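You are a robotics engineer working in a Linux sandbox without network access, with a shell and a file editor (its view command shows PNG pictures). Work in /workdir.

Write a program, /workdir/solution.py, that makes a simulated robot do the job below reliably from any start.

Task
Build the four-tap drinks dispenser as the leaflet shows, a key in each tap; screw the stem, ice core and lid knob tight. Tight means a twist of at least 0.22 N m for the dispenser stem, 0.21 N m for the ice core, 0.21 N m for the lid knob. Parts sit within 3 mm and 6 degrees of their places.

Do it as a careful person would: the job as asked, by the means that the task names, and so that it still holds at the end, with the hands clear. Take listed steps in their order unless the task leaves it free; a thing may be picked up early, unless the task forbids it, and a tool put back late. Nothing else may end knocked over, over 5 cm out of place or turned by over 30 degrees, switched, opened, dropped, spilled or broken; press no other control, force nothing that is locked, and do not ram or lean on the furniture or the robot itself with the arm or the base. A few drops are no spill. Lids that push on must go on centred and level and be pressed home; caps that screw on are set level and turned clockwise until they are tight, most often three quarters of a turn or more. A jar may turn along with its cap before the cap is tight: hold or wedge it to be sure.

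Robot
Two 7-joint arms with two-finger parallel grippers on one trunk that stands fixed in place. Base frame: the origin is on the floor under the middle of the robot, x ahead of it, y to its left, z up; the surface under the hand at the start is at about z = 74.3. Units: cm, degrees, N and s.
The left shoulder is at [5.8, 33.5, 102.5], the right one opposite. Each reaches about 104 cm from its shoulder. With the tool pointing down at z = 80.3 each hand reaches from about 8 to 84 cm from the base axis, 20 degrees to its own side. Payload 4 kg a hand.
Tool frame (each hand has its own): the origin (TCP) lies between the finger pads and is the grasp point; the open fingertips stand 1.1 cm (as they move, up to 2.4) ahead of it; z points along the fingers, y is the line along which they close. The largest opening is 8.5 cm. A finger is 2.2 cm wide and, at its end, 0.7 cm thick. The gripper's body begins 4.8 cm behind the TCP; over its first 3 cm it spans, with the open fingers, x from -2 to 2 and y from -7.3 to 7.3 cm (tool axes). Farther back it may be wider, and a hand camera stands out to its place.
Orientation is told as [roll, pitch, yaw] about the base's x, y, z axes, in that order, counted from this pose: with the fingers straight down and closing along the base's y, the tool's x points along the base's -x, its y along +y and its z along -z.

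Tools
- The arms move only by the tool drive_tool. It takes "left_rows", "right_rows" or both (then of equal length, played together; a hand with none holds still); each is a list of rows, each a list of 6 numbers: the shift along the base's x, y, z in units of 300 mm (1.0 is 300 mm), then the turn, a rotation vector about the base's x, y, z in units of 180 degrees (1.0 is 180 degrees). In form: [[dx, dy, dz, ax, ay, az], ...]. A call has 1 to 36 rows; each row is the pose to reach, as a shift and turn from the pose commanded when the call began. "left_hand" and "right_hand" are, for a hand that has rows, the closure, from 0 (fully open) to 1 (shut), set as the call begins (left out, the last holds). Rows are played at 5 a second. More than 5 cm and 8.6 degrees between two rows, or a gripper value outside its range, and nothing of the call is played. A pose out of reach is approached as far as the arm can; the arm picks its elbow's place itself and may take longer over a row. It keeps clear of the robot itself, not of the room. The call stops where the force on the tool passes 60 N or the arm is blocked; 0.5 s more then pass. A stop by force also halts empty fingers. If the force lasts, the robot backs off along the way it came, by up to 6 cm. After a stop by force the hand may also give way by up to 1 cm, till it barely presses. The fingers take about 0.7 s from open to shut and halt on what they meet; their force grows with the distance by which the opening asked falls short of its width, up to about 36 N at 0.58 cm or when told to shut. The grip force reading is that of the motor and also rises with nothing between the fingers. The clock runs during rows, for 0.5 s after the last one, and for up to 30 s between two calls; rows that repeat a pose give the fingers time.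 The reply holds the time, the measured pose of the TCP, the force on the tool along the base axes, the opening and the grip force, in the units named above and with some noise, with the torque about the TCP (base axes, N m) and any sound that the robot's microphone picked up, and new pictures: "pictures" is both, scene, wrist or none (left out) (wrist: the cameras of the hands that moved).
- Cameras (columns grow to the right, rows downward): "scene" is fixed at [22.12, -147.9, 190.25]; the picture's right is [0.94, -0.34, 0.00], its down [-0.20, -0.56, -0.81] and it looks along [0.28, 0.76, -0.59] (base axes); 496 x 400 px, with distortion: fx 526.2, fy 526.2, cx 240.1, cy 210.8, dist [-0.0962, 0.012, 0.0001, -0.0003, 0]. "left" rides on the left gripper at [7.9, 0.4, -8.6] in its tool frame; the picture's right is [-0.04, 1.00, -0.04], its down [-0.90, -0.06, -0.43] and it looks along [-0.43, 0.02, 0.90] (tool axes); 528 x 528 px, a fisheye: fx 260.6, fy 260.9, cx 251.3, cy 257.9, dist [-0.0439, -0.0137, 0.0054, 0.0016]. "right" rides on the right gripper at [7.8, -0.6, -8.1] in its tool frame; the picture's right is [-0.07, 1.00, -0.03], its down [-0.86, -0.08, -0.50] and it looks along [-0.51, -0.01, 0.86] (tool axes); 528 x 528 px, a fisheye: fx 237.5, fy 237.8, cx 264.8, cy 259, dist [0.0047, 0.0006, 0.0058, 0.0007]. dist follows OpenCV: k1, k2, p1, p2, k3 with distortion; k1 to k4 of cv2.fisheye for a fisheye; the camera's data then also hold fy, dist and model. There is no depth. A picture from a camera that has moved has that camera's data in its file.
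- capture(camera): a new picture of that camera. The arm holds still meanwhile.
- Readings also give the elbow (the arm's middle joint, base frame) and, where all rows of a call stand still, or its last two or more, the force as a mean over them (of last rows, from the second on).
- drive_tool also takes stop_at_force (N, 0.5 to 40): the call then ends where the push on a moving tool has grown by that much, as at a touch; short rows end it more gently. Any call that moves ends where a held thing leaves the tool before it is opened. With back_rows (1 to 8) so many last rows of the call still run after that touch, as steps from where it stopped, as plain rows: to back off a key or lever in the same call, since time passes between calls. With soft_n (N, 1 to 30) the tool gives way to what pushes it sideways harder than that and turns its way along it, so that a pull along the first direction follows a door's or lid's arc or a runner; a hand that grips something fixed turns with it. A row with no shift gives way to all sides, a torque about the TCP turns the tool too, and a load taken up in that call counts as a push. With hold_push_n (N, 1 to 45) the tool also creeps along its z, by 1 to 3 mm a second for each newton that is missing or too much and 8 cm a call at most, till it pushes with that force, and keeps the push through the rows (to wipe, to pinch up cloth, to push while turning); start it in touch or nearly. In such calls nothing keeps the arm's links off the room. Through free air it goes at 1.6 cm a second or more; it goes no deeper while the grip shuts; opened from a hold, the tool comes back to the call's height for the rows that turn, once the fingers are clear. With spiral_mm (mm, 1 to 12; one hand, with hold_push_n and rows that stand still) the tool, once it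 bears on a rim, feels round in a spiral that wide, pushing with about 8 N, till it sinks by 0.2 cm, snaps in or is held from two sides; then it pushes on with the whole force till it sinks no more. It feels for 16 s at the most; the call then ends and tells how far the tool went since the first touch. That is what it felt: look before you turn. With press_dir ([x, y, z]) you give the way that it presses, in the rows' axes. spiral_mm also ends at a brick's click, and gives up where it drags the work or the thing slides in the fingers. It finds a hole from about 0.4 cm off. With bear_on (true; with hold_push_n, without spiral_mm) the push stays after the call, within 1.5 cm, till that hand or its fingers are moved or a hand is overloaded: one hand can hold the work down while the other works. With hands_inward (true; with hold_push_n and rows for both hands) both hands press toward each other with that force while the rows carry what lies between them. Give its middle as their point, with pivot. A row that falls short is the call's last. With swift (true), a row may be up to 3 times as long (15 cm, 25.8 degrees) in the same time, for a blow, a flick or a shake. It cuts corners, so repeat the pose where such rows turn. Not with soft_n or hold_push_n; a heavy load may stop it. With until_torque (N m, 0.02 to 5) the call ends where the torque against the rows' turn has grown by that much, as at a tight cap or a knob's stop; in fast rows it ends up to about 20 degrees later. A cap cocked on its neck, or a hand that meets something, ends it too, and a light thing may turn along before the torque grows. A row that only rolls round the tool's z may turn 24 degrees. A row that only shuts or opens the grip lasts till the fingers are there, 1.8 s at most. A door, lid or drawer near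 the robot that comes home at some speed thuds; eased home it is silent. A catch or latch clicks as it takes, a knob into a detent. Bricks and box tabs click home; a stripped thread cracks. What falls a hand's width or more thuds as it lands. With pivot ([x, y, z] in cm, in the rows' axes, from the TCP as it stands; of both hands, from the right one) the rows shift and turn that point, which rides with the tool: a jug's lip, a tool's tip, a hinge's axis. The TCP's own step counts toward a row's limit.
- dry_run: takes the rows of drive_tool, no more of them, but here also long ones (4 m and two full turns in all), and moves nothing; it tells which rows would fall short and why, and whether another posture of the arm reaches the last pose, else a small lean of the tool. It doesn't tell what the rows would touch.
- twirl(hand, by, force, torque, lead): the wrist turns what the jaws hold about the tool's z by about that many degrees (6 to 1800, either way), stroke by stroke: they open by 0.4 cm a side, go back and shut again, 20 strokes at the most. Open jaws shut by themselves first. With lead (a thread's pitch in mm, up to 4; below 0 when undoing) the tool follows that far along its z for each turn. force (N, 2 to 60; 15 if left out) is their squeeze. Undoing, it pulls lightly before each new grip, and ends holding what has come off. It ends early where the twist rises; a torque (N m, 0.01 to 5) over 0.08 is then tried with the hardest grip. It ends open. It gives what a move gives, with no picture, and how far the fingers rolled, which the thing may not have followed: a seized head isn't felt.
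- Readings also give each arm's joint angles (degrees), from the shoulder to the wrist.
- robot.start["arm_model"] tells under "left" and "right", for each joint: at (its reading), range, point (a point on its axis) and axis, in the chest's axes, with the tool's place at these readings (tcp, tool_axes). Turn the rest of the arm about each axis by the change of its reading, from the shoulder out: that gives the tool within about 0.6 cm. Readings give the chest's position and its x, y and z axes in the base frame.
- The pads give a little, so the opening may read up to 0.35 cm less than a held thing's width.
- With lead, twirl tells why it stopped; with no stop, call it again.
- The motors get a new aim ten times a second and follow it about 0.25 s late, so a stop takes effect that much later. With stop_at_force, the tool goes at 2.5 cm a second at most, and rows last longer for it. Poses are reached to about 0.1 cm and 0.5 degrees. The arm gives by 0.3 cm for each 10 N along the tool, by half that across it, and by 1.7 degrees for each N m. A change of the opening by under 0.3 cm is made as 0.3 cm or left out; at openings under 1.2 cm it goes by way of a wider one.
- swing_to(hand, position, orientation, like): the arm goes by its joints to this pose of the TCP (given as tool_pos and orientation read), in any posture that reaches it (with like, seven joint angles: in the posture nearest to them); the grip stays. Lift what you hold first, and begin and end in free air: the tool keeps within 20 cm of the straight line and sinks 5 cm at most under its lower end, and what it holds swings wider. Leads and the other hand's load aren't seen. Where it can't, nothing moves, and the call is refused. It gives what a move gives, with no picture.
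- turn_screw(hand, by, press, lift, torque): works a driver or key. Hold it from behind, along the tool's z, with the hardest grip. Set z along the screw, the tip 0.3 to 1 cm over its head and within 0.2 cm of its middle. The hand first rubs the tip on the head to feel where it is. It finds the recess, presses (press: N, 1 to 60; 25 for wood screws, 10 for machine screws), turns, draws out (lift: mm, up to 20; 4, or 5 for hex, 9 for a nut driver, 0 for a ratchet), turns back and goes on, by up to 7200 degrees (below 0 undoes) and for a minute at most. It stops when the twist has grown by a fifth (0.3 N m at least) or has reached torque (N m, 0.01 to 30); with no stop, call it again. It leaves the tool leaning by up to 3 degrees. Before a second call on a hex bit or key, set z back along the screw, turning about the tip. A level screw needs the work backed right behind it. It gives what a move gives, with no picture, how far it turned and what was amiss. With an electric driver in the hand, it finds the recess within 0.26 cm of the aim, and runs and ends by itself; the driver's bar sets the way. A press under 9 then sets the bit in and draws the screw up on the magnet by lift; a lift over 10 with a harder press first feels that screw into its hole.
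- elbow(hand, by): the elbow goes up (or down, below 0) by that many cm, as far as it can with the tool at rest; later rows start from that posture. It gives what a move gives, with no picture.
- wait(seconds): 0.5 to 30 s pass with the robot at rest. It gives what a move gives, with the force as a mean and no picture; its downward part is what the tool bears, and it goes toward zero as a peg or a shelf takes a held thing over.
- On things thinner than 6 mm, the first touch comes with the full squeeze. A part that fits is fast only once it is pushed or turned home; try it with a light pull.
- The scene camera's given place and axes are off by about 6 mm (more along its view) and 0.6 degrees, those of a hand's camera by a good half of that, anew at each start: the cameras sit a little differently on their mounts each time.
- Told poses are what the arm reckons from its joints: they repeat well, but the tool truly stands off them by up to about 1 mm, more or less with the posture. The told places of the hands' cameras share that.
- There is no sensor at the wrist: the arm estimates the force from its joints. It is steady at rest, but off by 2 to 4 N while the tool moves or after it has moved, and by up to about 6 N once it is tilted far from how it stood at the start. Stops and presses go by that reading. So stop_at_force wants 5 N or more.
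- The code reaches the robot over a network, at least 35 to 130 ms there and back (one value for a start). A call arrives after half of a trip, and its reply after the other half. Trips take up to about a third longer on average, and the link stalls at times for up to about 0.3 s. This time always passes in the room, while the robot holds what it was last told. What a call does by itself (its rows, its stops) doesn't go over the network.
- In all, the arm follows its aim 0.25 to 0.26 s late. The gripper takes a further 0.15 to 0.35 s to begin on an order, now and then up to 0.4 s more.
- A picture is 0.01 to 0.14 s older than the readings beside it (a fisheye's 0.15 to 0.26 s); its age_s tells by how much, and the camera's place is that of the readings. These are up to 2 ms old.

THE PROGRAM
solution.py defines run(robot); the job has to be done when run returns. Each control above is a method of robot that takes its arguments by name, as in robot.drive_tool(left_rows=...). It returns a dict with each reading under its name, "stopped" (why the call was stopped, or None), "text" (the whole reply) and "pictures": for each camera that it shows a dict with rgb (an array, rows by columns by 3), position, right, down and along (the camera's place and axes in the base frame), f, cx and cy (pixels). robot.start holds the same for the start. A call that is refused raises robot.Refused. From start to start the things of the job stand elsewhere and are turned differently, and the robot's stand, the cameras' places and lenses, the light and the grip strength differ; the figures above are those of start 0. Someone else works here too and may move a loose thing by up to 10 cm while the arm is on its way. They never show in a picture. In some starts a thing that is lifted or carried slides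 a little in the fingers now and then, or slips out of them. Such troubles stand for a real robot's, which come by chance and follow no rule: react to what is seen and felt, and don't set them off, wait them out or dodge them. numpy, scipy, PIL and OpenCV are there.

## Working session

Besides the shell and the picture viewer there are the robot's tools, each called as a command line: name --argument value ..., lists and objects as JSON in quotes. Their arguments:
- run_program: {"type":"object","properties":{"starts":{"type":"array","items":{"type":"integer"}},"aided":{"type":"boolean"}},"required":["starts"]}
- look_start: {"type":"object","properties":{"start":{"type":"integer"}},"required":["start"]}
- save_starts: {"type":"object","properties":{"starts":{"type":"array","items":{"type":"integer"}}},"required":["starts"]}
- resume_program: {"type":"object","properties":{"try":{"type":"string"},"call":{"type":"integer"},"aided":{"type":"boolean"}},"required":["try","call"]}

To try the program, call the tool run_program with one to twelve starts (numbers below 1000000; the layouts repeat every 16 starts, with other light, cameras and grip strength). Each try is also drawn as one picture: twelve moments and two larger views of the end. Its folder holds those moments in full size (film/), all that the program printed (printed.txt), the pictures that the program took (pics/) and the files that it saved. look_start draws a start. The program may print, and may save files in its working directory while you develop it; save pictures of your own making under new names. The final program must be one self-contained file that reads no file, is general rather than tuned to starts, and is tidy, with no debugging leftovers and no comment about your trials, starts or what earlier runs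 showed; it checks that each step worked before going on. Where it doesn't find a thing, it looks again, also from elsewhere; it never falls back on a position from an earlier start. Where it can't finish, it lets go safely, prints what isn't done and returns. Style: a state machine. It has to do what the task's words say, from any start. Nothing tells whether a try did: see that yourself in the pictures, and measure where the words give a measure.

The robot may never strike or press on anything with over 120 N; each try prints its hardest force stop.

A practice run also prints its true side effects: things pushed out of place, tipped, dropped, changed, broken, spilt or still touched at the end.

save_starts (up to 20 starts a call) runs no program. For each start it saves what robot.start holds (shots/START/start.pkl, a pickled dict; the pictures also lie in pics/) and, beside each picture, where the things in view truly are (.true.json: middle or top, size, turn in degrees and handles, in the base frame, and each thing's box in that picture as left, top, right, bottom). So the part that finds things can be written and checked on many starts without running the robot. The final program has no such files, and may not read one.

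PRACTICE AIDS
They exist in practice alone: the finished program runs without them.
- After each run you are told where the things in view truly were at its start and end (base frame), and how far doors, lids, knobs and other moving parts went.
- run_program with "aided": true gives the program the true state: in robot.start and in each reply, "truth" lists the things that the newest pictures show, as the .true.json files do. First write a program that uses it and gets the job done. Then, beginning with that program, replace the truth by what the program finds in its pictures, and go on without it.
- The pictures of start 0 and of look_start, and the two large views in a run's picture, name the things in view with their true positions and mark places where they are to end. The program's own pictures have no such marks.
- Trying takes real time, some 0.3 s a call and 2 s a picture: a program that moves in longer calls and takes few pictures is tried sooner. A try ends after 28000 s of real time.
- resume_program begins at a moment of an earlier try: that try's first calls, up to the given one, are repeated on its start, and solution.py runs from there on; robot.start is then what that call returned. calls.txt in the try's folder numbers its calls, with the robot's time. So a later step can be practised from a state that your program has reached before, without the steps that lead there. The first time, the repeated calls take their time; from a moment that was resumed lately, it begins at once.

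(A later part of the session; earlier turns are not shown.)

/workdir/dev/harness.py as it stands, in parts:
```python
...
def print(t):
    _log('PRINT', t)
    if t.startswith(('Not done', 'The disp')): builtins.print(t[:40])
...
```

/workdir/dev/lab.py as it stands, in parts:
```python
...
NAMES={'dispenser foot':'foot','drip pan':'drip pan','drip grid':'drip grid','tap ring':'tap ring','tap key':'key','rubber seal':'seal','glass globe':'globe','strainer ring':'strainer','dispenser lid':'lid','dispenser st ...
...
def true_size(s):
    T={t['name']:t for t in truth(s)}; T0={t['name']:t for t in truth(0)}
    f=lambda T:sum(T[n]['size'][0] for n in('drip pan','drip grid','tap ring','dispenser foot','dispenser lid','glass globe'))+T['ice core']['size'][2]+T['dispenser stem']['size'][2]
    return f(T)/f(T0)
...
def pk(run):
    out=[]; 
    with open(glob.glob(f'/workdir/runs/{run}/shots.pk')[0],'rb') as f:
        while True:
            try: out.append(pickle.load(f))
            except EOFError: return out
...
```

```bash
cd /workdir/dev; cat src/30_shapes.py; cat src/60_arms.py; cat harness.py; cat lab.py
```

```text
# ---------------------------------------------------------------- shapes

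class Lathe:
    """A turned solid: a closed profile of (radius, height), and its sharp circles."""

    def __init__(self, profile, circles=(), at=np.eye(4), outline=True):
        self.profile = np.array(profile + profile[:1], float)
        self.circles, self.at, self.back = circles, at, np.linalg.inv(at)
        self.outline = outline

    def edges(self, eye):
        """Points on the circles and the outline as seen from the eye, with their tangents."""
        eye = place(self.back, eye)
        points, tangents = [], []
        for r, z in self.circles:
            a = np.linspace(0, 2 * np.pi, int(16 + 12 * r), endpoint=False)
            points.append(np.c_[r * np.cos(a), r * np.sin(a), np.full_like(a, z)])
            tangents.append(np.c_[-np.sin(a), np.cos(a), 0 * a])
        for start, end in zip(self.profile, self.profile[1:]):
            dr, dz = unit(end - start)
            if dz < 0.3 or not self.outline:
                continue
            n = math.ceil(np.linalg.norm(end - start) / 0.2)
            r, z = (start + (end - start) * ((np.arange(n) + 0.5) / n)[:, None]).T
            cosine = (dz * r - dr * (z - eye[2])) / (dz * math.hypot(*eye[:2]) + 1e-9)
            r, z, cosine = (v[np.abs(cosine) < 0.8] for v in (r, z, cosine))
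            for sign in (-1, 1):
                a = math.atan2(eye[1], eye[0]) + sign * np.arccos(cosine)
                points.append(np.c_[r * np.cos(a), r * np.sin(a), z])
                tangents.append(np.c_[dr * np.cos(a), dr * np.sin(a), np.full_like(a, dz)])
        return place(self.at, np.vstack(points)), np.vstack(tangents) @ self.at[:3, :3].T

    def hides(self, points, eye):
        """Which points have this solid between them and the eye."""
        p = place(self.back, points)[:, None]
        d = unit(place(self.back, eye) - p)
        start, step = self.profile[:-1], np.diff(self.profile, axis=0)
        a, b = step[:, 1], -step[:, 0]
        level, slope = a * start[:, 0] + b * (start[:, 1] - p[..., 2]), -b * d[..., 2]
        qa = a * a * (d[..., :2] ** 2).sum(-1) - slope ** 2 + 1e-12
        qb = a * a * (p[..., :2] * d[..., :2]).sum(-1) - level * slope
        qc = a * a * (p[..., :2] ** 2).sum(-1) - level ** 2
        hidden = np.zeros(len(points), bool)
        for sign in (-1, 1):
            t = (sign * np.sqrt(np.maximum(qb * qb - qa * qc, 0)) - qb) / qa
            q = p + t[..., None] * d
            rz = np.stack([np.hypot(q[..., 0], q[..., 1]), q[..., 2]], -1) - start
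            along = np.clip((rz * step).sum(-1) / ((step ** 2).sum(-1) + 1e-12), 0, 1)
            hidden |= ((np.linalg.norm(rz - along[..., None] * step, axis=-1) < 1e-3) & (t > 0.03)).any(1)
        return hidden

    def skin(self):
        """Points spread over the surface."""
        points = []
        for start, end in zip(self.profile, self.profile[1:]):
            for r, z in np.linspace(start, end, math.ceil(np.linalg.norm(end - start) / 1.8), endpoint=False):
                a = np.linspace(0, 2 * np.pi, 4 * math.ceil(0.3 + r), endpoint=False)
                points.append(np.c_[r * np.cos(a), r * np.sin(a), np.full_like(a, z)])
        return place(self.at, np.vstack(points))

    def discs(self):
        """Rows of middle, axis and radius for discs that together span the solid."""
        return [np.r_[place(self.at, z * UP), self.at[:3, 2], r] for start, end in zip(self.profile, self.profile[1:])
                for r, z in np.linspace(start, end, 1 + int(abs(end[1] - start[1])), endpoint=False)]


class Box:
    """A box about the z axis, given by its half length, half width, bottom, top and the radius of its edges."""

    def __init__(self, x, y, bottom, top, rounding=0.0):
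        self.middle = UP * (bottom + top) / 2
        self.half, self.rounding = np.array([x, y, (top - bottom) / 2]), rounding

    def edges(self, eye):
        points, tangents = [np.zeros((0, 3))], [np.zeros((0, 3))]
        eye, core, axes = eye - self.middle, self.half - self.rounding, np.eye(3)
        for i, sj, sk in product(range(3), (-1, 1), (-1, 1)):
            j, k = (i + 1) % 3, (i + 2) % 3
            if (sj * eye[j] > self.half[j]) != (sk * eye[k] > self.half[k]):
                along = np.linspace(0.2 - self.half[i], self.half[i] - 0.2, int(9 * math.sqrt(self.half[i])))
                outward = sj * axes[j] + sk * axes[k]
                normal = unit(np.cross(axes[i], eye - outward * core))
                middle = self.middle + outward * core + self.rounding * normal * np.sign(normal @ outward)
                points.append(middle + np.outer(along, axes[i]))
                tangents.append(np.tile(axes[i], (len(along), 1)))
        return np.vstack(points), np.vstack(tangents)

    def hides(self, points, eye):
        d = unit(eye - points) + 1e-9
        ends = np.stack([(self.middle + s * (self.half - self.rounding - 0.02) - points) / d for s in (-1, 1)])
        return ends.max(0).min(1) > np.maximum(ends.min(0).max(1), 0)

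    def skin(self):
        return self.middle + np.array(list(product(*[np.linspace(-h, h, 2 + int(h)) for h in self.half])))

    def discs(self):
        x, y, z = self.half
        return [np.r_[self.middle + [along, 0, height], UP, 1.1 * y]
                for along in np.linspace(0.6 * y - x, x - 0.6 * y, 2 + int(x)) for height in (-z, z)]


class Shape:
    """A part's form at its nominal size: origin under its middle, z along its axis.

    It looks the same in so many folds about its axis (0: it is round), and after
    a fall it may rest at about these leans, tipped about its x axis, the likeliest first.
    """

    def __init__(self, tint, *solids, folds=0, leans=(12, 24, 36, 48)):
        self.tint, self.solids, self.folds, self.leans = tint, solids, folds, leans
        self.discs = np.vstack([solid.discs() for solid in solids])
        self.skin = np.vstack([solid.skin() for solid in solids])
        self.radius = float(np.hypot(self.skin[:, 0], self.skin[:, 1]).max())
        self.height = float(self.skin[:, 2].max())
        self.turns = min(15.0, math.degrees(0.5 / self.radius))

    def edges(self, eye):
        points, tangents = (np.vstack(v) for v in zip(*[solid.edges(eye) for solid in self.solids]))
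        shown = ~self.hides(points, eye)
        return points[shown], tangents[shown]

    def hides(self, points, eye):
        return np.any([solid.hides(points, eye) for solid in self.solids], axis=0) & (self.tint != GLASS)


# Colours as the logarithms of red over green, of green over blue, and of green.
BRASS, STEEL, BLACK = (0.14, 0.65, 4.9), (0.0, 0.15, 4.8), (0.03, 0.1, 4.15)
RUBBER, GLASS, WOOD = (0.85, 0.2, 4.4), (-0.12, 0.18, 4.8), (0.17, 0.4, 4.95)

LYING = (90, 55, 74, 106)
TAP_RADIUS = 6.85
TAPS = [frame(TAP_RADIUS * heading(a), turn(UP * a)) for a in (0, 90, 180, 270)]

SHAPES = {
    "foot": Shape(BRASS, Lathe(
        [(0, 0), (6.5, 0), (6.5, 0.8), (6.0, 1.4), (1.13, 1.55), (1.13, 3.9), (0.95, 4.05), (0.4, 4.05), (0.4, 5.4),
         (0, 5.4)], [(6.5, 0), (6.5, 0.8), (1.13, 1.55), (0.95, 4.05), (0.4, 5.4)])),
    "drip pan": Shape(STEEL, Lathe(
        [(1.22, 0), (8.1, 0), (8.4, 1.5), (8.1, 1.5), (7.8, 0.3), (1.22, 0.3)], [(8.4, 1.5), (8.1, 1.5), (1.22, 0.3)])),
    "drip grid": Shape(BLACK, Lathe(
        [(1.25, 0), (7.6, 0), (7.6, 1.15), (1.8, 1.15), (1.8, 2.3), (1.25, 2.3)],
        [(7.6, 1.15), (1.8, 2.3), (1.25, 2.3)])),
    "stem": Shape(BRASS, Lathe(
        [(0, 0), (1.58, 0), (1.58, 0.6), (1.25, 1.5), (1.5, 3.0), (1.5, 5.2), (1.25, 6.1), (1.68, 6.8), (1.68, 7.35),
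         (0.45, 7.35), (0.45, 11.6), (0, 11.6)], [(1.58, 0), (1.68, 7.35), (0.42, 11.6)]), leans=LYING),
    "tap ring": Shape(
        STEEL, Lathe([(0.54, 1.8), (2.43, 1.8), (2.43, 3.6), (0.54, 3.6)], [(2.43, 3.6), (0.54, 3.6)]),
        *[Lathe([(0, 0), (0.35, 0), (0.35, 1.3), (0.92, 1.5), (0.92, 3.6), (0.57, 3.6), (0.57, 1.9), (0, 1.9)],
                [(0.92, 3.6), (0.57, 3.6)], tap, outline=False) for tap in TAPS],
        *[Lathe([(0, 0.9), (0.35, 0.9), (0.35, 4.4), (0, 4.4)], (), tap @ frame(2.7 * UP, turn([0, -90, 0])))
          for tap in TAPS], folds=4, leans=(12, 26)),
    "tap": Shape(STEEL, Lathe([(0.57, 1.9), (0.92, 1.9), (0.92, 3.6), (0.57, 3.6)], [(0.92, 3.6), (0.57, 3.6)],
                              outline=False)),
    "key": Shape(BLACK, Box(1.22, 0.35, 2.15, 3.55, 0.22), Lathe(
        [(0, 0), (0.46, 0), (0.46, 1.8), (0.75, 1.8), (0.75, 2.0), (0, 2.0)], [(0.46, 0), (0.75, 1.8)]),
        folds=2, leans=(104, 81)),
    "seal": Shape(RUBBER, Lathe(
        [(0.54, 0), (2.28, 0), (2.28, 0.5), (0.54, 0.5)], [(2.28, 0), (2.28, 0.5), (0.54, 0.5)])),
    "globe": Shape(GLASS, Lathe(
        [(0.54, 0), (4.8, 0), (4.8, 8.1), (4.45, 8.1), (4.45, 0.5), (0.54, 0.5)],
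        [(4.8, 7.55), (4.8, 7.15), (4.45, 0.5), (0.54, 0.5)]), leans=(12, 24, 78, 90, 102)),
    "ice core": Shape(STEEL, Lathe(
        [(0, 0), (1.47, 0), (1.47, 9.25), (0.36, 9.25), (0.36, 11.9), (0, 11.9)],
        [(1.5, 0), (1.42, 9.25), (0.3, 11.9)]), leans=LYING),
    "strainer": Shape(BRASS, Lathe(
        [(1.63, 0), (4.1, 0), (4.1, 0.2), (2.03, 0.2), (2.03, 1.5), (1.63, 1.5)],
        [(4.1, 0.2), (2.03, 0.2), (2.03, 1.5), (1.63, 1.5)])),
    "lid": Shape(BRASS, Lathe(
        [(0.45, 0), (4.3, 0), (4.3, 0.6), (5.05, 0.6), (5.05, 0.9), (3.6, 1.8), (1.32, 2.5), (1.32, 3.7), (0.45, 3.7)],
        [(5.05, 0.9), (1.32, 2.5), (1.32, 3.7), (0.45, 3.7)])),
    "knob": Shape(BLACK, Lathe(
        [(0, 0), (1.08, 0), (1.08, 1.4), (1.5, 1.7), (1.5, 2.6), (1.1, 2.95), (0, 3.0)],
        [(1.08, 0), (1.5, 1.7), (1.5, 2.6)]), leans=(90, 76, 180)),
    "key block": Shape(WOOD, Box(8.5, 1.9, 0, 1.7), folds=2),
    "seal rest": Shape(WOOD, Lathe([(0, 0), (4.0, 0), (4.0, 1.1), (0, 1.1)])),
}
KEY_SLOTS = [(x, 0, 0.4) for x in (-6.4, -2.13, 2.13, 6.4)]


# ---------------------------------------------------------------- the arms

UPPER_ARM, FOREARM = 42.1, 31.4
EASY_REACH, FULL_REACH = 69.0, 72.0
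EASY_BURDEN, FULL_BURDEN = 33.0, 36.2
ROLL_LIMIT = 150.0
ROW_SHIFT, ROW_TURN, ROW_ROLL, ROWS_A_CALL = 4.4, 7.8, 22.0, 36


def yaw_and_tilt(pose):
    """A tool pose's yaw, and the level rotation vector by which it is tilted before that."""
    rotation = pose[:3, :3] @ FINGERS_DOWN
    yaw = math.degrees(math.atan2(rotation[1, 0] - rotation[0, 1], rotation[0, 0] + rotation[1, 1]))
    return yaw, turn_vector(turn(-UP * yaw) @ rotation)


def wrist_of(poses):
    return poses[..., :3, 3] - WRIST_BACK * poses[..., :3, 2]


def between(start, goal, shares, spin=None):
    """Poses on the way from start to goal: the wrist goes straight and a held part stays upright."""
    (yaw, tilt), (end_yaw, end_tilt) = yaw_and_tilt(start), yaw_and_tilt(goal)
    spin = wrap(end_yaw - yaw) if spin is None else spin
    shares = np.asarray(shares, float)[:, None]
    poses = np.tile(np.eye(4), (len(shares), 1, 1))
    poses[:, :3, :3] = turn(UP * (yaw + spin * shares)) @ turn(tilt + (end_tilt - tilt) * shares) @ FINGERS_DOWN
    poses[:, :3, 3] = wrist_of(start) + (wrist_of(goal) - wrist_of(start)) * shares + WRIST_BACK * poses[:, :3, 2]
    poses[:, 2, 3] = start[2, 3] + (goal[2, 3] - start[2, 3]) * shares[:, 0]
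    return poses


def eased(way):
    """Rows' poses that gather speed and lose it again along a way, a function from shares to poses."""
    shares = np.linspace(0, 1, 61)
    probe = way(shares)
    shift = np.linalg.norm(np.diff(probe[:, :3, 3], axis=0), axis=1)
    angle = np.linalg.norm(turn_vector(probe[1:, :3, :3] @ probe[:-1, :3, :3].transpose(0, 2, 1)), axis=1)
    lengths, speeds = np.r_[0, np.cumsum(np.maximum(shift / ROW_SHIFT, angle / ROW_TURN))], []
    while sum(speeds) < lengths[-1] - 0.004:
        count = len(speeds) + 1
        speeds = [min(1.0, 0.22 + 0.39 * min(k, count - 1 - k)) for k in range(count)]
    return list(way(np.interp(np.cumsum(speeds) * lengths[-1] / sum(speeds), lengths, shares))) if speeds else []


def straight(*poses):
    """Rows' poses from the first of the poses through all the others."""
    return [row for start, goal in zip(poses, poses[1:]) for row in eased(partial(between, start, goal))]


def rolled(pose, angle, step=ROW_ROLL):
    """Rows' poses that roll the tool round its z."""
    return [turned(pose, a * pose[:3, 2]) for a in np.linspace(0, angle, int(abs(angle) / step) + 2)[1:]]


def arch(heights):
    """The lowest curve without a dip that lies over all the heights."""
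    curve = np.array(heights)
    for i, j in combinations(range(len(heights)), 2):
        curve[i:j + 1] = np.maximum(curve[i:j + 1], np.linspace(heights[i], heights[j], j - i + 1))
    return curve


class Body:
    """The robot, with its latest readings."""

    def __init__(self, robot):
        self.robot, self.reply = robot, robot.start
        self.arms = [Arm(self, "left"), Arm(self, "right")]

    def call(self, control, **arguments):
        try:
            self.reply = getattr(self.robot, control)(**arguments)
        except self.robot.Refused as refusal:
            raise Setback(f"{control} was refused: {refusal}") from refusal
        return self.reply["stopped"]

    def play(self, paths, pictures="none", **options):
        """Take arms through lists of poses, together. Returns why they stopped early, if they did."""
        count = max(len(path) for path in paths.values())
        paths = {arm: path + [path[-1]] * (count - len(path)) for arm, path in paths.items()}
        for first in range(0, count, ROWS_A_CALL):
            last = min(first + ROWS_A_CALL, count)
            for arm, path in paths.items():
                options[f"{arm.side}_hand"] = arm.closure
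                options[f"{arm.side}_rows"] = [arm.row(pose) for pose in path[first:last]]
            stopped = self.call("drive_tool", pictures=pictures if last == count else "none", **options)
            for arm, path in paths.items():
                arm.track(arm.pose if stopped else path[last - 1])
            if stopped and "left the tool" in stopped:
                raise Slipped("it slipped out of the fingers")
            if stopped:
                return stopped
        return None


class Arm:
    """One arm with its gripper and camera."""

    def __init__(self, body, side):
        self.body, self.side = body, side
        self.outward = 1 if side == "left" else -1
        self.shoulder = np.add(body.reply["chest position"], body.reply["arm_model"][side]["point"][1])
        self.mount = np.zeros(6)
        self.closure = 0.0
        self.aim = self.pose
        self.last_view = None

    def read(self, name):
        return np.array(self.body.reply[f"{self.side}_{name}"], float)

    @property
    def pose(self):
        rotation = Rotation.from_euler("xyz", self.read("orientation"), degrees=True).as_matrix()
        return frame(self.read("tool_pos"), rotation @ FINGERS_DOWN)

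    @property
    def gap(self):
        return round(float(np.clip(self.read("finger_gap"), 0, FULL_GAP)), 2)

    @property
    def roll(self):
        """How far the last joint stands from its middle, anticlockwise as seen from above."""
        return -self.outward * self.read("joint angles")[6]

    @property
    def twisted(self):
        """Whether the shoulder has wound itself toward the end of its range."""
        yaw, pitch = self.read("joint angles")[:2]
        return abs(yaw) > (110 if pitch > 12 else 50)

    def row(self, pose):
        """A pose as a shift and a turn from the one that the arm was last told."""
        return np.r_[(pose - self.aim)[:3, 3] / 30, turn_vector(pose[:3, :3] @ self.aim[:3, :3].T) / 180].tolist()

    def track(self, told):
        """Keep the aim between the pose told and the one measured, which friction puts a little off."""
        strayed = np.linalg.norm((self.pose - told)[:3, 3]) > 0.15
        self.aim = between(told, self.pose, [1.0 if strayed else 0.5])[0]

    def ask_gap(self, gap):
        self.closure = float(np.clip(1 - gap / FULL_GAP, 0, 1))

    def posture(self, poses):
        """With the elbow up: the wrist's distance, the forearm's direction, and the wrist's bend and roll."""
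        span = wrist_of(poses) - self.shoulder
        reach = np.linalg.norm(span, axis=-1)
        cosine = (FOREARM ** 2 + reach ** 2 - UPPER_ARM ** 2) / (2 * FOREARM * reach)
        slope = np.arcsin(span[..., 2] / reach) - np.arccos(np.clip(cosine, -1, 1))
        forearm = unit(span * [1, 1, 0]) * np.cos(slope)[..., None] + UP * np.sin(slope)[..., None]
        bend = np.degrees(np.arccos(np.clip((forearm * poses[..., :3, 2]).sum(-1), -1, 1)))
        roll = np.degrees(np.arctan2(poses[..., 1, 0], poses[..., 0, 0]) - np.arctan2(span[..., 1], span[..., 0]))
        return reach, forearm, bend, wrap(roll + 12 * self.outward)

    def burden(self, poses, weight):
        """The torque in N m that the shoulder bears with a weight in the hand."""
        wrist = wrist_of(poses)
        joints = (wrist - FOREARM * self.posture(poses)[1], wrist, poses[..., :3, 3])
        levers = [np.linalg.norm((joint - self.shoulder)[..., :2], axis=-1) / 100 for joint in joints]
        return 19.4 * levers[0] + 19.5 * levers[1] + (10.8 + weight) * levers[2]

    def spin_to(self, goal):
        """The change of yaw to the goal that stays within the wrist's range."""
        joints = self.read("joint angles")
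        roll = self.roll - self.outward * joints[4] * math.cos(math.radians(joints[5]))
        rough = self.posture(goal)[3] - roll
        return rough + wrap(yaw_and_tilt(goal)[0] - yaw_and_tilt(self.pose)[0] - rough)

    def within_reach(self, poses, reach):
        """The poses, drawn level toward the shoulder where the wrist would be farther off than this."""
        span, poses = wrist_of(poses) - self.shoulder, poses.copy()
        beyond = np.hypot(span[..., :1], span[..., 1:2]) - np.sqrt(reach ** 2 - span[..., 2:] ** 2)
        poses[..., :2, 3] -= unit(span[..., :2]) * np.maximum(beyond, 0)
        return poses

    def route(self, goal, balls, pillars, margin=2.0):
        """Rows' poses that rise, cross over everything on the way and come straight down on the goal."""
        start, shares = self.aim, np.linspace(0, 1, 41)
        level = partial(between, start, goal, spin=self.spin_to(goal))
        heights = level(shares)[:, 2, 3]

        def across(at):
            poses = level(at)
            poses[:, 2, 3] = np.interp(at, shares, heights)
            return self.within_reach(poses, FULL_REACH + 0.5)

        for _ in range(2):
            heights = arch(heights + np.maximum(lift_needed(across(shares), balls, pillars, margin), 0))
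        first, last = across([0, 1])
        return straight(start, first) + eased(across) + straight(last, goal) + [goal]

    def swing(self, pose, joints):
        """Go to a pose by the joints, in the posture nearest to the given one."""
        orientation = Rotation.from_matrix(pose[:3, :3] @ FINGERS_DOWN).as_euler("xyz", degrees=True)
        self.body.call("swing_to", hand=self.side, position=pose[:3, 3].tolist(), orientation=orientation.tolist(),
                       like=joints)
        self.aim = self.pose

    def follow(self, path, **options):
        return self.body.play({self: path}, **options)

    def stay(self, rows, **options):
        return self.follow([self.aim] * rows, **options)

    def view(self):
        """The picture that came with the latest call."""
        self.last_view = View(self.body.reply["pictures"][self.side], self.side, self.pose, self.gap, self.mount)
        return self.last_view

    def go(self, path, **options):
        """Follow a path through free air."""
        if stopped := self.follow(path, **options):
            raise Setback(f"the {self.side} arm was stopped: {stopped}")

    def look(self, path):
        """Follow a path through free air and take a picture at its end."""
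        self.go(path + path[-1:], pictures="wrist")
        return self.view()




# ================================================================ practice harness (not part of the program)
import pickle, os, traceback, time as _time
_LOG = open('log.txt', 'w', buffering=1)
_NAMES = {'dispenser foot':'foot','tap key':'key','rubber seal':'seal','glass globe':'globe','strainer ring':'strainer','dispenser lid':'lid','dispenser stem':'stem','lid knob':'knob'}
np.set_printoptions(precision=2, suppress=True, linewidth=200)
import builtins
def _log(*a): builtins.print(*a, file=_LOG)
def print(t):
    _log('PRINT', t)
    if t.startswith(('Not done', 'The disp')): builtins.print(t[:40])
_ST = dict(n=0, shots=0, b=None, state='', truth=None)
_call = Body.call
def call(self, control, **a):
    _ST['n'] += 1
    try: return _call(self, control, **a)
    finally:
        r = self.reply; h = a.get('hand') or ('right' if 'right_rows' in a else 'left')
        if r.get('pictures'): _ST['truth'] = r.get('truth')
        extra = {k: v for k, v in r.items() if not k.startswith(('left', 'right', 'chest', 'time_s', 'text', 'truth', 'pictures', 'stopped', 'stops so', 'arm_model'))}
        opts = {k: v for k, v in a.items() if not k.startswith(('left', 'right', 'pictures', 'hand', 'like', 'position', 'orientation'))}
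        _log(f"   c{_ST['n']} t{r['time_s']} {h[0]} {len(a.get(h + '_rows', [])) or control} {opts or ''} {r[h + '_tool_pos']} {r[h + '_orientation']} F{r[h + '_ft_force']} T{r[h + '_ft_torque']} g{r[h + '_finger_gap']}/{r[h + '_grasp_force']} q{np.round(r[h + '_joint angles']).astype(int).tolist()} {r['stopped'] or ''} {extra or ''}".replace(', ', ' '))
Body.call = call
_view = Arm.view
def view(self):
    b = _ST['b']; v = _view(self); v.number = _ST['shots']; _ST['shots'] += 1
    with open('shots.pk', 'ab') as f:
        pickle.dump(dict(side=self.side, picture=dict(self.body.reply['pictures'][self.side]), tool=self.pose, gap=self.gap, truth=self.body.reply.get('truth'), mount=self.mount.copy(), state=_ST['state'], call=_ST['n'],
                         kind=b.move.thing.kind if b.move else None, held=b.held, goal=b.move.goal if b.move else None, size=b.scene.size if b.scene else 1, z=b.scene.table.z if b.scene else 0,
                         things=[(t.kind, t.pose, 'b' if t in b.scene.built else 'l' if t in b.scene.loose else 'f', bool(b.move) and t is b.move.thing) for t in b.scene.things] if b.scene else []), f)
    return v
Arm.view = view
def _err(t):
    c = [x for x in _ST['truth'] or [] if _NAMES.get(x['name'], x['name']) == t.kind]
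    if not c: return ''
    x = min(c, key=lambda x: np.linalg.norm(x['centre'] - t.middle))
    return f"err{t.middle - x['centre']} tilt {x['tilt']}"
_settle = settle
def settle(thing, views, *a, **k):
    r = _settle(thing, views, *a, **k)
    if _ST['state'] not in ('survey', 'find') and (not _ST.get('rev') or r.match < .3): _log(f"   fit v{[v.number for v in views]} {r.kind} m{r.match:.2f} d{r.at - thing.at} {_err(r)}")
    return r
_review = Scene.review
def review(self, *a):
    _ST['rev'] = 1; _review(self, *a); _ST['rev'] = 0
Scene.review = review
_refit = refit_held
def refit_held(thing, view, *a):
    r = _refit(thing, view, *a); R = view.tool[:3, :3]
    _log(f"   hold v{view.number} {r.kind} m{match(thing, [view]):.2f} {_err(thing)}" + ('' if r is thing else f" SLID m{r.match:.2f} d{(r.middle - thing.middle) @ R} a{turn_vector(r.pose[:3, :3] @ thing.pose[:3, :3].T) @ R} {_err(r)}"))
    return r
def _wrap(name):
    f = getattr(Builder, name)
    def g(self):
        _ST['b'] = self; _ST['state'] = name; t0 = _time.process_time()
        try: r = f(self)
        except Exception as e:
            _log(f'!! {name} {self.step.kind}: {e!r}')
            if not isinstance(e, Setback): _log(traceback.format_exc())
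            raise
        m = self.move
        if name == 'survey': _log('SURVEY', round(self.scene.size, 3), round(self.scene.table.z, 2), [a.mount for a in self.body.arms], ' '.join(f'{t.kind[-4:]} {t.match:.2f}' for t in self.scene.things))
        elif name == 'plan' and r is State.APPROACH: _log(f"PLAN {m.thing.kind} {m.arm.side} {m.thing.at} -> {'seat' if m.to_seat else 'spot'} {m.goal[:3, 3]} tilt {np.linalg.norm(yaw_and_tilt(m.grip)[1]):.0f} cost {m.cost:.1f}")
        elif name in ('find', 'recover'): _log(f' {name.upper()} -> {r.name} cpu {_time.process_time() - t0:.0f}')
        return r
    setattr(Builder, name, g)
for _s in State:
    if hasattr(Builder, _s.name.lower()): _wrap(_s.name.lower())
_regain = Scene.regain
def regain(self, views):
    before = list(self.things); _regain(self, views)
    for t in self.things:
        if t not in before: _log(f" FOUND v{[v.number for v in views]} {t.kind} m{t.match:.2f} lean {lean(t.pose):.0f} rise {t.floor - self.table.z:.1f} {_err(t)}")
Scene.regain = regain
_play = Body.play
def play(self, paths, pictures='none', **o):
    b = _ST['b']
    if 'rng' not in _ST:
        _ST['rng'] = np.random.default_rng(int(np.asarray(self.robot.start['pictures']['scene']['rgb']).sum())); _ST['drops'] = list(_ST['rng'].permutation(_DROPS))[:_NDROPS]
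    if _ST['state'] == 'aim' and b.move.thing.kind in _ST['drops'] and lean(b.origin) < 4 and len(paths[b.arm]) > 6:
        rng, arm, path = _ST['rng'], b.arm, paths[b.arm]; _ST['drops'].remove(b.move.thing.kind)
        k = int(rng.integers(2, min(9, len(path) - 2)))
        tip = turned(path[k], heading(rng.uniform(0, 360)) * rng.choice([0, 8, 20]))
        _play(self, {arm: path[:k + 1] + straight(path[k], tip)})
        arm.ask_gap(b.move.width + 1.5)
        try: _play(self, {arm: [shifted(tip, (path[k + 1] - path[k])[:3, 3] * s) for s in (0.5, 1, 1.5)] + [shifted(tip, (path[k + 1] - path[k])[:3, 3] * 1.5)] * 3})
        except Slipped: pass
        _log(f'DROP {b.move.thing.kind} row {k} from {b.carried().at}')
        raise Slipped('dropped')
    return _play(self, paths, pictures, **o)
Body.play = play
import sys,pickle,glob,os; sys.path.insert(0,'/workdir/dev')
from sol import *
import sol
np.set_printoptions(precision=2,suppress=True,linewidth=200)
def shots(run): return pickle.load(open(f'/workdir/runs/{run}/shots.pkl','rb'))
def view(s,mount=np.zeros(6)):
    if 'picture' in s: return View(s['picture'],s['side'],s['tool'],s['gap'],mount)
    h=s['cam']; r=s['read']
    return View(s,h,frame(r[h+'_tool_pos'],Rotation.from_euler('xyz',r[h+'_orientation'],degrees=True).as_matrix()@FINGERS_DOWN),r[h+'_finger_gap'],mount)
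def show(ims,n,name='m'):
    ims=[np.clip(i,0,255).astype(np.uint8) for i in ims]; ims=[i if i.ndim==3 else np.dstack([i]*3) for i in ims]
    h=max(i.shape[0] for i in ims); w=max(i.shape[1] for i in ims)
    ims=[cv2.copyMakeBorder(i,0,h-i.shape[0],0,w-i.shape[1],0) for i in ims]
    while len(ims)%n: ims.append(np.zeros_like(ims[0]))
    cv2.imwrite(f'/workdir/pics/{name}.png',np.vstack([np.hstack(ims[i:i+n]) for i in range(0,len(ims),n)])[...,::-1])
NAMES={'dispenser foot':'foot','drip pan':'drip pan','drip grid':'drip grid','tap ring':'tap ring','tap key':'key','rubber seal':'seal','glass globe':'globe','strainer ring':'strainer','dispenser lid':'lid','dispenser stem':'stem','ice core':'ice core','lid knob':'knob','key block':'key block'}
from truth import truth
def true_size(s):
    T={t['name']:t for t in truth(s)}; T0={t['name']:t for t in truth(0)}
    f=lambda T:sum(T[n]['size'][0] for n in('drip pan','drip grid','tap ring','dispenser foot','dispenser lid','glass globe'))+T['ice core']['size'][2]+T['dispenser stem']['size'][2]
    return f(T)/f(T0)
def true_things(tr,size):
    return [Thing(NAMES[t['name']],frame([*t['centre'][:2],t['foot_top_z'][0]],turn(UP*t['yaw'])),size) for t in tr if t['name'] in NAMES]
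def overlay(v,things,px=440,others=(),pad=14):
    P=np.vstack([v.project(t.point(t.shape.skin)) for t in things[:1]]); lo=P.min(0)-pad; hi=P.max(0)+pad; w=(hi-lo).max(); lo=(lo+hi)/2-w/2; k=px/w
    im=cv2.warpAffine(v.rgb,np.array([[k,0,-lo[0]*k],[0,k,-lo[1]*k]]),(px,px),flags=cv2.INTER_CUBIC); im=np.clip(im,0,255).astype(np.uint8)
    for t,col in zip(things,[(255,0,255),(0,255,255),(255,0,0)]*9):
        for p in v.project(t.edges(v,[o for o in others if o is not t])[0]): cv2.circle(im,tuple(np.round((p-lo)*k*8).astype(int)),8,col,-1,cv2.LINE_AA,3)
    return im
def pk(run):
    out=[]; 
    with open(glob.glob(f'/workdir/runs/{run}/shots.pk')[0],'rb') as f:
        while True:
            try: out.append(pickle.load(f))
            except EOFError: return out
_shots=shots
def shots(run): return _shots(run) if os.path.exists(f'/workdir/runs/{run}/shots.pkl') else [s for s in pk(run) if s['state']=='survey']
def pv(s): return view(s,s['mount'])
def mine(s):
    t=[Thing(k,p,s['size']) for k,p,w,m in s['things'] if m]
    if t and s['held'] is not None: t[0].pose=s['tool']@s['held']
    return t
class FakeRobot:
    start=pickle.load(open('/workdir/shots/0/start.pkl','rb'))
def scene_at(run,n):
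    """the scene as believed at picture n of a run"""
    P=pk(run); s=P[n]; S=Scene.__new__(Scene); S.size=s['size']; S.lost=[]
    S.loose,S.built,S.fixtures=([Thing(k,p,s['size']) for k,p,w,m in s['things'] if w==c] for c in 'lbf')
    first=next(x for x in P if x['things']); T=[Thing(k,p,s['size']) for k,p,w,m in first['things']]
    S.table=Table([view(x,next(y['mount'] for y in P[::-1] if y['side']==x['side'])) for x in P if x['state']=='survey'],T[0]); S.table.z=s['z']; S.leaflet=S.table.leaflet(T)
    return S
```

```bash
cd /workdir; ls runs/027_19 runs/027_19/film | head -40; cat dev/t_end.py; cat dev/truth.py; cat dev/lg.py; cat dev/v.py
```

```text
"""t_end.py glob: key yaw against the ring at the seal's check and in the last picture that shows them"""
from lab import *
import os
for d in sorted(glob.glob(f'/workdir/runs/{sys.argv[1]}_*')):
    if not os.path.exists(d+'/shots.pk'): continue
    out={}
    for s in pk(d.split('/')[-1]):
        tr=s['truth'] or []; r=[t for t in tr if t['name']=='tap ring']
        if not r or r[0]['centre'][2]<82: continue
        r=r[0]; K=[t for t in tr if t['name']=='tap key' and abs(t['centre'][2]-r['centre'][2]-1.85)<.5 and np.hypot(*(np.array(t['centre'])-r['centre'])[:2])<8]
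        if len(K)>=3: out[s['kind']]=[int(wrap(t['yaw']-r['yaw'],90)) for t in K]
    print(d[14:17],d[23:],out.get('seal'),out.get('strainer'),out.get('knob'))
import json,glob,pickle
def truth(s):
    out={}
    for c in ['scene','right','left']:
        d=json.load(open(f'/workdir/shots/{s}/pics/000_{c}.true.json'))
        for t in d['things']:
            out[(t['name'],tuple(t['centre']))]=t
    return list(out.values())
"""lg.py run pattern before after [nth]: compact log lines round the nth match"""
import sys,re
run,pat,b,a=sys.argv[1:5]; n=int(sys.argv[5]) if len(sys.argv)>5 else 0
L=open(f"/workdir/runs/{run.replace('_','_start')}/log.txt").read().split('\n')
i=[k for k,l in enumerate(L) if re.search(pat,l)][n]
for l in L[max(0,i-int(b)):i+int(a)+1]:
    if '-q' not in sys.argv: l=re.sub(r' q\[.*? (-?\d+)\]',r' q\1',l)
    l=re.sub(r'stopped in row (\d+) \(\w+ hand\): ',r'STOP\1 ',l); l=re.sub(r"[{}']| t\d+\.\d|; the commanded.*|stop_at_|hold_|until_",'',l)
    print(re.sub(' +',' ',l)[:190])
"""v.py run:n,n,... [run:n..] [-z]: pictures of a run (with -z zoomed on the part with its overlay)"""
from lab import *
ims=[]; Z='-z' in sys.argv
for a in sys.argv[1:]:
    if ':' not in a: continue
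    run,ns=a.split(':'); S=pk(run.replace('_','_start'))
    for n in map(int,ns.split(',')):
        s=S[n]; im=overlay(pv(s),mine(s),400,pad=30) if Z and mine(s) else s['picture']['rgb'].copy()
        cv2.putText(im,f"{run}:{n} {s['state']} {s['kind']}",(4,14),0,.45,(255,255,0)); ims.append(im)
show(ims,min(4,len(ims)))ls: cannot access 'runs/027_19': No such file or directory
ls: cannot access 'runs/027_19/film': No such file or directory
```

```bash
cd /workdir/dev; cat > t_z.py <<'E'
from lab import *
import sys
for d in sorted(glob.glob(f'/workdir/runs/{sys.argv[1]}_*')):
    run=os.path.basename(d)
    try: P=pk(run)
    except Exception: continue
    st=int(run.split('_')[1])
    try: sz=true_size(st)
    except Exception: sz=P[-1]['size']
    last={}
    for s in P:
        for t in s['truth'] or []:
            last[NAMES.get(t['name'],t['name'])]=t
    if 'foot' not in last: continue
    z0=last['foot']['foot_top_z'][0]
    f=last['foot']['centre']
    print(run, f'{sz:.3f} {P[-1]["size"]:.3f} dz{P[-1]["z"]-z0:+.2f}', ' '.join(f"{k[-4:]} {(last[k]['foot_top_z'][0]-z0)/sz:5.2f}/{last[k]['tilt']:.0f}" for k in ('stem','tap ring','seal','globe','ice core','strainer','lid','knob') if k in last))
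E
python t_z.py '02[4-7]'
```

```text
Traceback (most recent call last):
  File "/workdir/dev/t_z.py", line 7, in <module>
    st=int(run.split('_')[1])
ValueError: invalid literal for int() with base 10: 'start15'
```

```bash
cd /workdir/dev; sed -i "s/int(run.split('_')\[1\])/int(run.split('_start')[1])/" t_z.py; python t_z.py '02[4-7]'; ls ../runs/027_start19
```

```text
025_start15 0.971 0.971 dz-0.04 stem  4.12/0 ring  9.58/0 seal  1.13/0 lobe  0.00/0 core  0.00/0 iner  0.00/0 lid  0.00/0 knob  0.00/0
025_start2 0.981 0.981 dz+0.06 stem  2.04/91 ring  0.00/0 seal  1.12/0 lobe  0.00/0 core  0.00/0 iner  0.00/0 lid  0.00/0 knob  0.00/0
025_start6 0.982 0.983 dz-0.01 stem  4.07/0 ring  9.68/0 seal  1.22/0 lobe  0.00/0 core  0.00/0 iner  0.00/0 lid  0.00/0 knob  0.00/0
025_start8 1.026 1.028 dz-0.01 stem -0.68/88 ring  0.00/0 seal  1.17/0 lobe  0.00/0 core  0.00/0 iner  0.00/0 lid  0.00/0 knob  0.00/0
026_start1 1.041 1.040 dz+0.08 stem  4.13/0 ring  9.61/0 seal 13.26/0 lobe 13.74/0 core 14.22/0 iner 14.22/0 lid 21.24/4 knob -0.19/95
026_start3 0.972 0.973 dz-0.08 stem  4.01/0 ring  9.57/0 seal 13.17/180 lobe  0.00/0 core  0.00/0 iner  0.00/0 lid  0.00/0 knob  0.00/0
026_start6 0.982 0.983 dz-0.00 stem  4.07/0 ring  9.68/0 seal  2.85/3 lobe  0.00/0 core  0.00/0 iner  0.00/0 lid  0.00/0 knob  0.00/0
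026_start8 1.026 1.028 dz-0.01 stem  4.09/0 ring  9.65/0 seal 13.25/0 lobe 13.74/0 core 14.23/0 iner 14.23/0 lid 21.25/0 knob 25.05/0
027_start16 0.998 0.998 dz-0.06 stem  4.11/0 ring  9.62/0 seal 13.22/0 lobe 13.72/0 core 14.22/0 iner 14.22/0 lid 21.23/0 knob 24.94/0
027_start17 1.041 1.041 dz+0.04 stem  4.13/0 ring  9.61/0 seal  1.15/0 lobe  0.00/0 core  0.00/0 iner  0.00/0 lid  0.00/0 knob  0.00/0
027_start18 0.979 0.979 dz+0.05 stem  4.09/0 ring  9.60/0 seal 13.28/0 lobe 13.69/0 core 14.20/0 iner 14.20/0 lid 21.25/0 knob 25.03/0
027_start19 0.972 0.972 dz-1.85 stem  4.12/0 ring  9.67/0 seal 13.27/0 lobe 13.79/0 core 14.30/0 iner 14.20/0 lid 21.20/3 knob 25.42/0
027_start20 1.037 1.037 dz-0.06 stem  4.15/0 ring  9.64/0 seal 13.21/0 lobe 13.69/0 core 14.17/0 iner 14.17/0 lid 21.21/0 knob 24.97/0
027_start21 1.009 1.009 dz-0.04 stem  4.06/0 ring  9.61/0 seal 13.28/0 lobe 13.68/0 core 14.17/0 iner 14.17/0 lid 21.21/0 knob 24.97/0
027_start22 0.983 0.983 dz-0.02 stem  4.07/0 ring  9.66/0 seal 13.22/0 lobe 13.73/0 core 14.24/0 iner 14.24/0 lid 21.26/0 knob 24.92/0
027_start23 0.998 0.998 dz-0.06 stem  4.11/0 ring  9.62/0 seal 13.23/0 lobe 13.73/0 core 14.23/0 iner 14.23/0 lid 21.24/0 knob 24.95/0
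027_start24 1.027 1.027 dz+0.08 stem  4.09/0 ring  9.64/0 seal 13.24/0 lobe 13.73/0 core 14.21/0 iner 14.21/0 lid 21.13/3 knob 25.31/0
027_start25 1.037 1.037 dz+0.12 stem  4.15/0 ring  9.64/0 seal 13.30/0 lobe 13.79/0 core 14.27/0 iner 14.27/0 lid 21.11/4 knob 25.36/1
027_start29 1.048 1.048 dz+0.02 stem  4.10/0 ring  9.64/0 seal 13.26/0 lobe 13.74/0 core 14.22/0 iner 14.22/0 lid 21.28/0 knob 25.00/0
027_start31 0.971 0.971 dz-0.15 stem  4.12/0 ring  9.58/0 seal 13.18/0 lobe 13.70/0 core 14.11/0 iner 14.11/0 lid 21.21/0 knob 24.92/0
calls.txt
film
film.png
log.txt
pics
printed.txt
shots.pk
solution.py
```

```bash
cd /workdir/dev; for r in 19 24 25 16 18; do echo "== $r"; python lg.py 027_$r 'PLAN lid.*seat' 0 24 -1 | grep -v 'fit\|hold v' | awk '/PLAN knob/{exit} {print}' | sed -n '1p;9,30p' | cut -c1-175; done
```

```text
== 19
PLAN lid right [ 74.57 -61.35 73.75] -> seat [ 65.1 -18.89 94.35] tilt 20 cost 0.2
 c236 r 32 force: 6 [64.82 -19.0 100.12] [0.0 19.9 -164.8] F[-0.1 -2.3 1.8] T[0.16 0.0 0.08] g2.6/40.5 q-23 STOP29 the force on the tool changed by as much as was asked
 c237 r 3 push_n: 8 spiral_mm: 3 press_dir: [0 0 -1] [64.88 -19.01 99.87] [-0.6 19.4 -164.7] F[-4.3 -6.9 6.4] T[0.49 0.44 0.16] g2.56/41.1 q-21 the right tool went since the f
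 c238 r 4 [64.95 -19.01 99.9] [-0.6 19.4 -164.7] F[1.9 -1.6 -0.5] T[0.32 0.25 0.09] g3.8/0.0 q-20 
 c239 r 4 [65.1 -18.79 103.44] [-0.4 19.8 -165.4] F[0.8 -3.3 -2.0] T[0.28 0.0 0.18] g3.8/0.0 q-20 
== 24
PLAN lid left [58.17 33.91 73.28] -> seat [57.05 2.18 95.06] tilt 10 cost 0.2
 c225 l 33 force: 6 [57.01 2.27 100.72] [-0.1 10.3 104.6] F[0.9 1.5 1.0] T[-0.04 0.18 -0.08] g2.73/36.0 q58 STOP31 the force on the tool changed by as much as was asked
 c226 l 3 push_n: 8 spiral_mm: 3 press_dir: [0 0 -1] [57.04 2.31 100.53] [-0.9 9.9 105.4] F[-2.3 5.8 8.9] T[0.3 0.2 0.11] g2.64/35.7 q56 the left tool went since the first tou
 c227 l 4 [57.03 2.33 100.54] [-0.9 9.8 105.5] F[1.8 -0.4 3.5] T[0.13 0.09 0.03] g3.89/0.1 q56 
 c228 l 4 [56.96 1.95 104.09] [-0.9 9.9 105.5] F[0.5 0.1 1.1] T[0.06 0.1 -0.18] g3.89/0.1 q54 
 c229 l 19 [37.95 64.99 107.97] [0.2 5.4 -140.1] F[1.1 -1.6 2.0] T[0.31 0.18 0.03] g3.89/0.0 q23 
== 25
PLAN lid right [ 76.64 -46.03 74.52] -> seat [ 65.08 -29.1 96.51] tilt 20 cost 0.2
 c235 r 34 force: 6 [64.75 -29.07 102.34] [0.2 19.9 -165.0] F[-0.4 -0.7 -1.0] T[-0.13 0.0 -0.05] g2.56/37.7 q-10 STOP31 the force on the tool changed by as much as was asked
 c236 r 3 push_n: 8 spiral_mm: 3 press_dir: [0 0 -1] [64.78 -29.03 102.13] [-0.6 20.3 -166.2] F[-5.4 -7.9 7.2] T[0.03 -0.08 0.06] g2.56/36.8 q-9 the right tool went since the 
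 c237 r 4 [64.75 -29.14 102.11] [-0.6 20.3 -166.1] F[-0.3 -0.2 0.0] T[-0.05 0.0 -0.01] g3.92/0.0 q-9 
 c238 r 4 [64.88 -28.49 105.65] [-0.6 20.3 -165.1] F[-0.9 -1.5 -0.6] T[0.09 0.01 -0.13] g3.92/0.0 q-7 
== 16
PLAN lid right [ 80.56 -48.71 74.24] -> seat [ 56.92 -61.95 95.4 ] tilt 20 cost 0.2
 c228 r 33 force: 6 [56.5 -61.7 101.28] [0.0 19.9 165.0] F[2.8 -1.6 1.5] T[0.01 0.49 0.17] g2.64/36.2 q-10 STOP30 the force on the tool changed by as much as was asked
 c229 r 3 push_n: 8 spiral_mm: 3 press_dir: [0 0 -1] [56.57 -61.73 101.17] [-0.2 19.6 163.2] F[-2.4 -2.1 7.0] T[0.37 0.42 0.04] g2.64/35.5 q-10 the right tool went since the f
!! lower lid: Setback(it caught on the way down)
PRINT lid, lower: it caught on the way down
 c230 r 4 [56.75 -61.51 106.19] [0.0 19.8 164.1] F[2.0 0.3 -2.2] T[-0.22 0.46 0.0] g2.64/35.4 q-7 
 RECOVER -> AIM cpu 0
 c231 r 8 [50.43 -58.66 106.66] [0.0 19.6 165.3] F[2.3 -1.1 -0.1] T[-0.06 0.45 0.42] g2.64/36.0 q-4 
 c232 r 6 [56.38 -61.92 106.56] [0.1 21.9 165.3] F[2.3 -1.3 -0.4] T[0.14 0.56 0.17] g2.64/35.5 q-6 
 c233 r 33 force: 6 [56.43 -61.74 101.26] [0.0 21.8 165.3] F[0.4 -0.6 2.3] T[-0.05 0.35 0.22] g2.64/35.7 q-8 STOP30 the force on the tool changed by as much as was asked
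 c234 r 3 push_n: 8 spiral_mm: 3 press_dir: [0 0 -1] [56.47 -61.85 100.73] [0.0 22.2 165.8] F[0.8 0.9 0.7] T[-0.1 0.37 0.16] g2.64/35.5 q-7 STOP3 it sank and bears again or is
 c235 r 4 [56.47 -61.85 100.73] [0.0 22.2 165.8] F[1.1 0.5 0.4] T[-0.07 0.38 0.19] g3.88/0.1 q-7 
== 18
PLAN lid right [ 71.98 -67.05 74.05] -> seat [ 66.01 -27.04 94.8 ] tilt 20 cost 0.2
 c235 r 32 force: 6 [65.64 -27.02 100.53] [0.1 19.8 -165.2] F[-0.9 -1.0 -1.0] T[0.21 -0.28 0.06] g2.44/39.9 q-16 STOP29 the force on the tool changed by as much as was asked
 c236 r 3 push_n: 8 spiral_mm: 3 press_dir: [0 0 -1] [65.58 -27.17 100.3] [-1.1 20.3 -166.0] F[-3.9 -3.9 6.4] T[-0.2 -0.17 0.01] g2.39/39.5 q-15 the right tool went since the 
!! lower lid: Setback(it caught on the way down)
PRINT lid, lower: it caught on the way down
 c237 r 4 [65.53 -26.83 105.34] [-1.0 20.1 -166.4] F[-1.2 0.2 -3.7] T[0.2 -0.23 0.01] g2.39/40.1 q-13 
 RECOVER -> AIM cpu 0
 c238 r 8 [59.69 -29.98 105.97] [0.0 19.6 -164.9] F[-0.9 1.7 -2.7] T[-0.14 -0.16 0.03] g2.39/40.0 q-9 
 c239 r 6 [65.87 -26.9 105.65] [-0.4 17.9 -165.0] F[-1.4 0.5 -1.2] T[-0.09 -0.27 0.27] g2.39/39.5 q-11 
 c240 r 32 force: 6 [65.85 -26.95 102.49] [-0.2 17.8 -165.0] F[-0.6 1.6 0.0] T[-0.15 -0.15 0.22] g2.39/39.2 q-13 STOP20 the force on the tool changed by as much as was asked
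 c241 r 3 push_n: 8 spiral_mm: 3 press_dir: [0 0 -1] [65.71 -27.17 99.93] [0.1 18.1 -164.7] F[-0.2 0.3 -0.3] T[0.04 0.01 0.27] g2.39/40.1 q-14 STOP3 it sank and bears again or
 c242 r 4 [65.72 -27.17 99.94] [0.1 18.1 -164.7] F[0.1 0.3 -0.6] T[0.04 0.0 0.27] g3.77/0.1 q-14 
```

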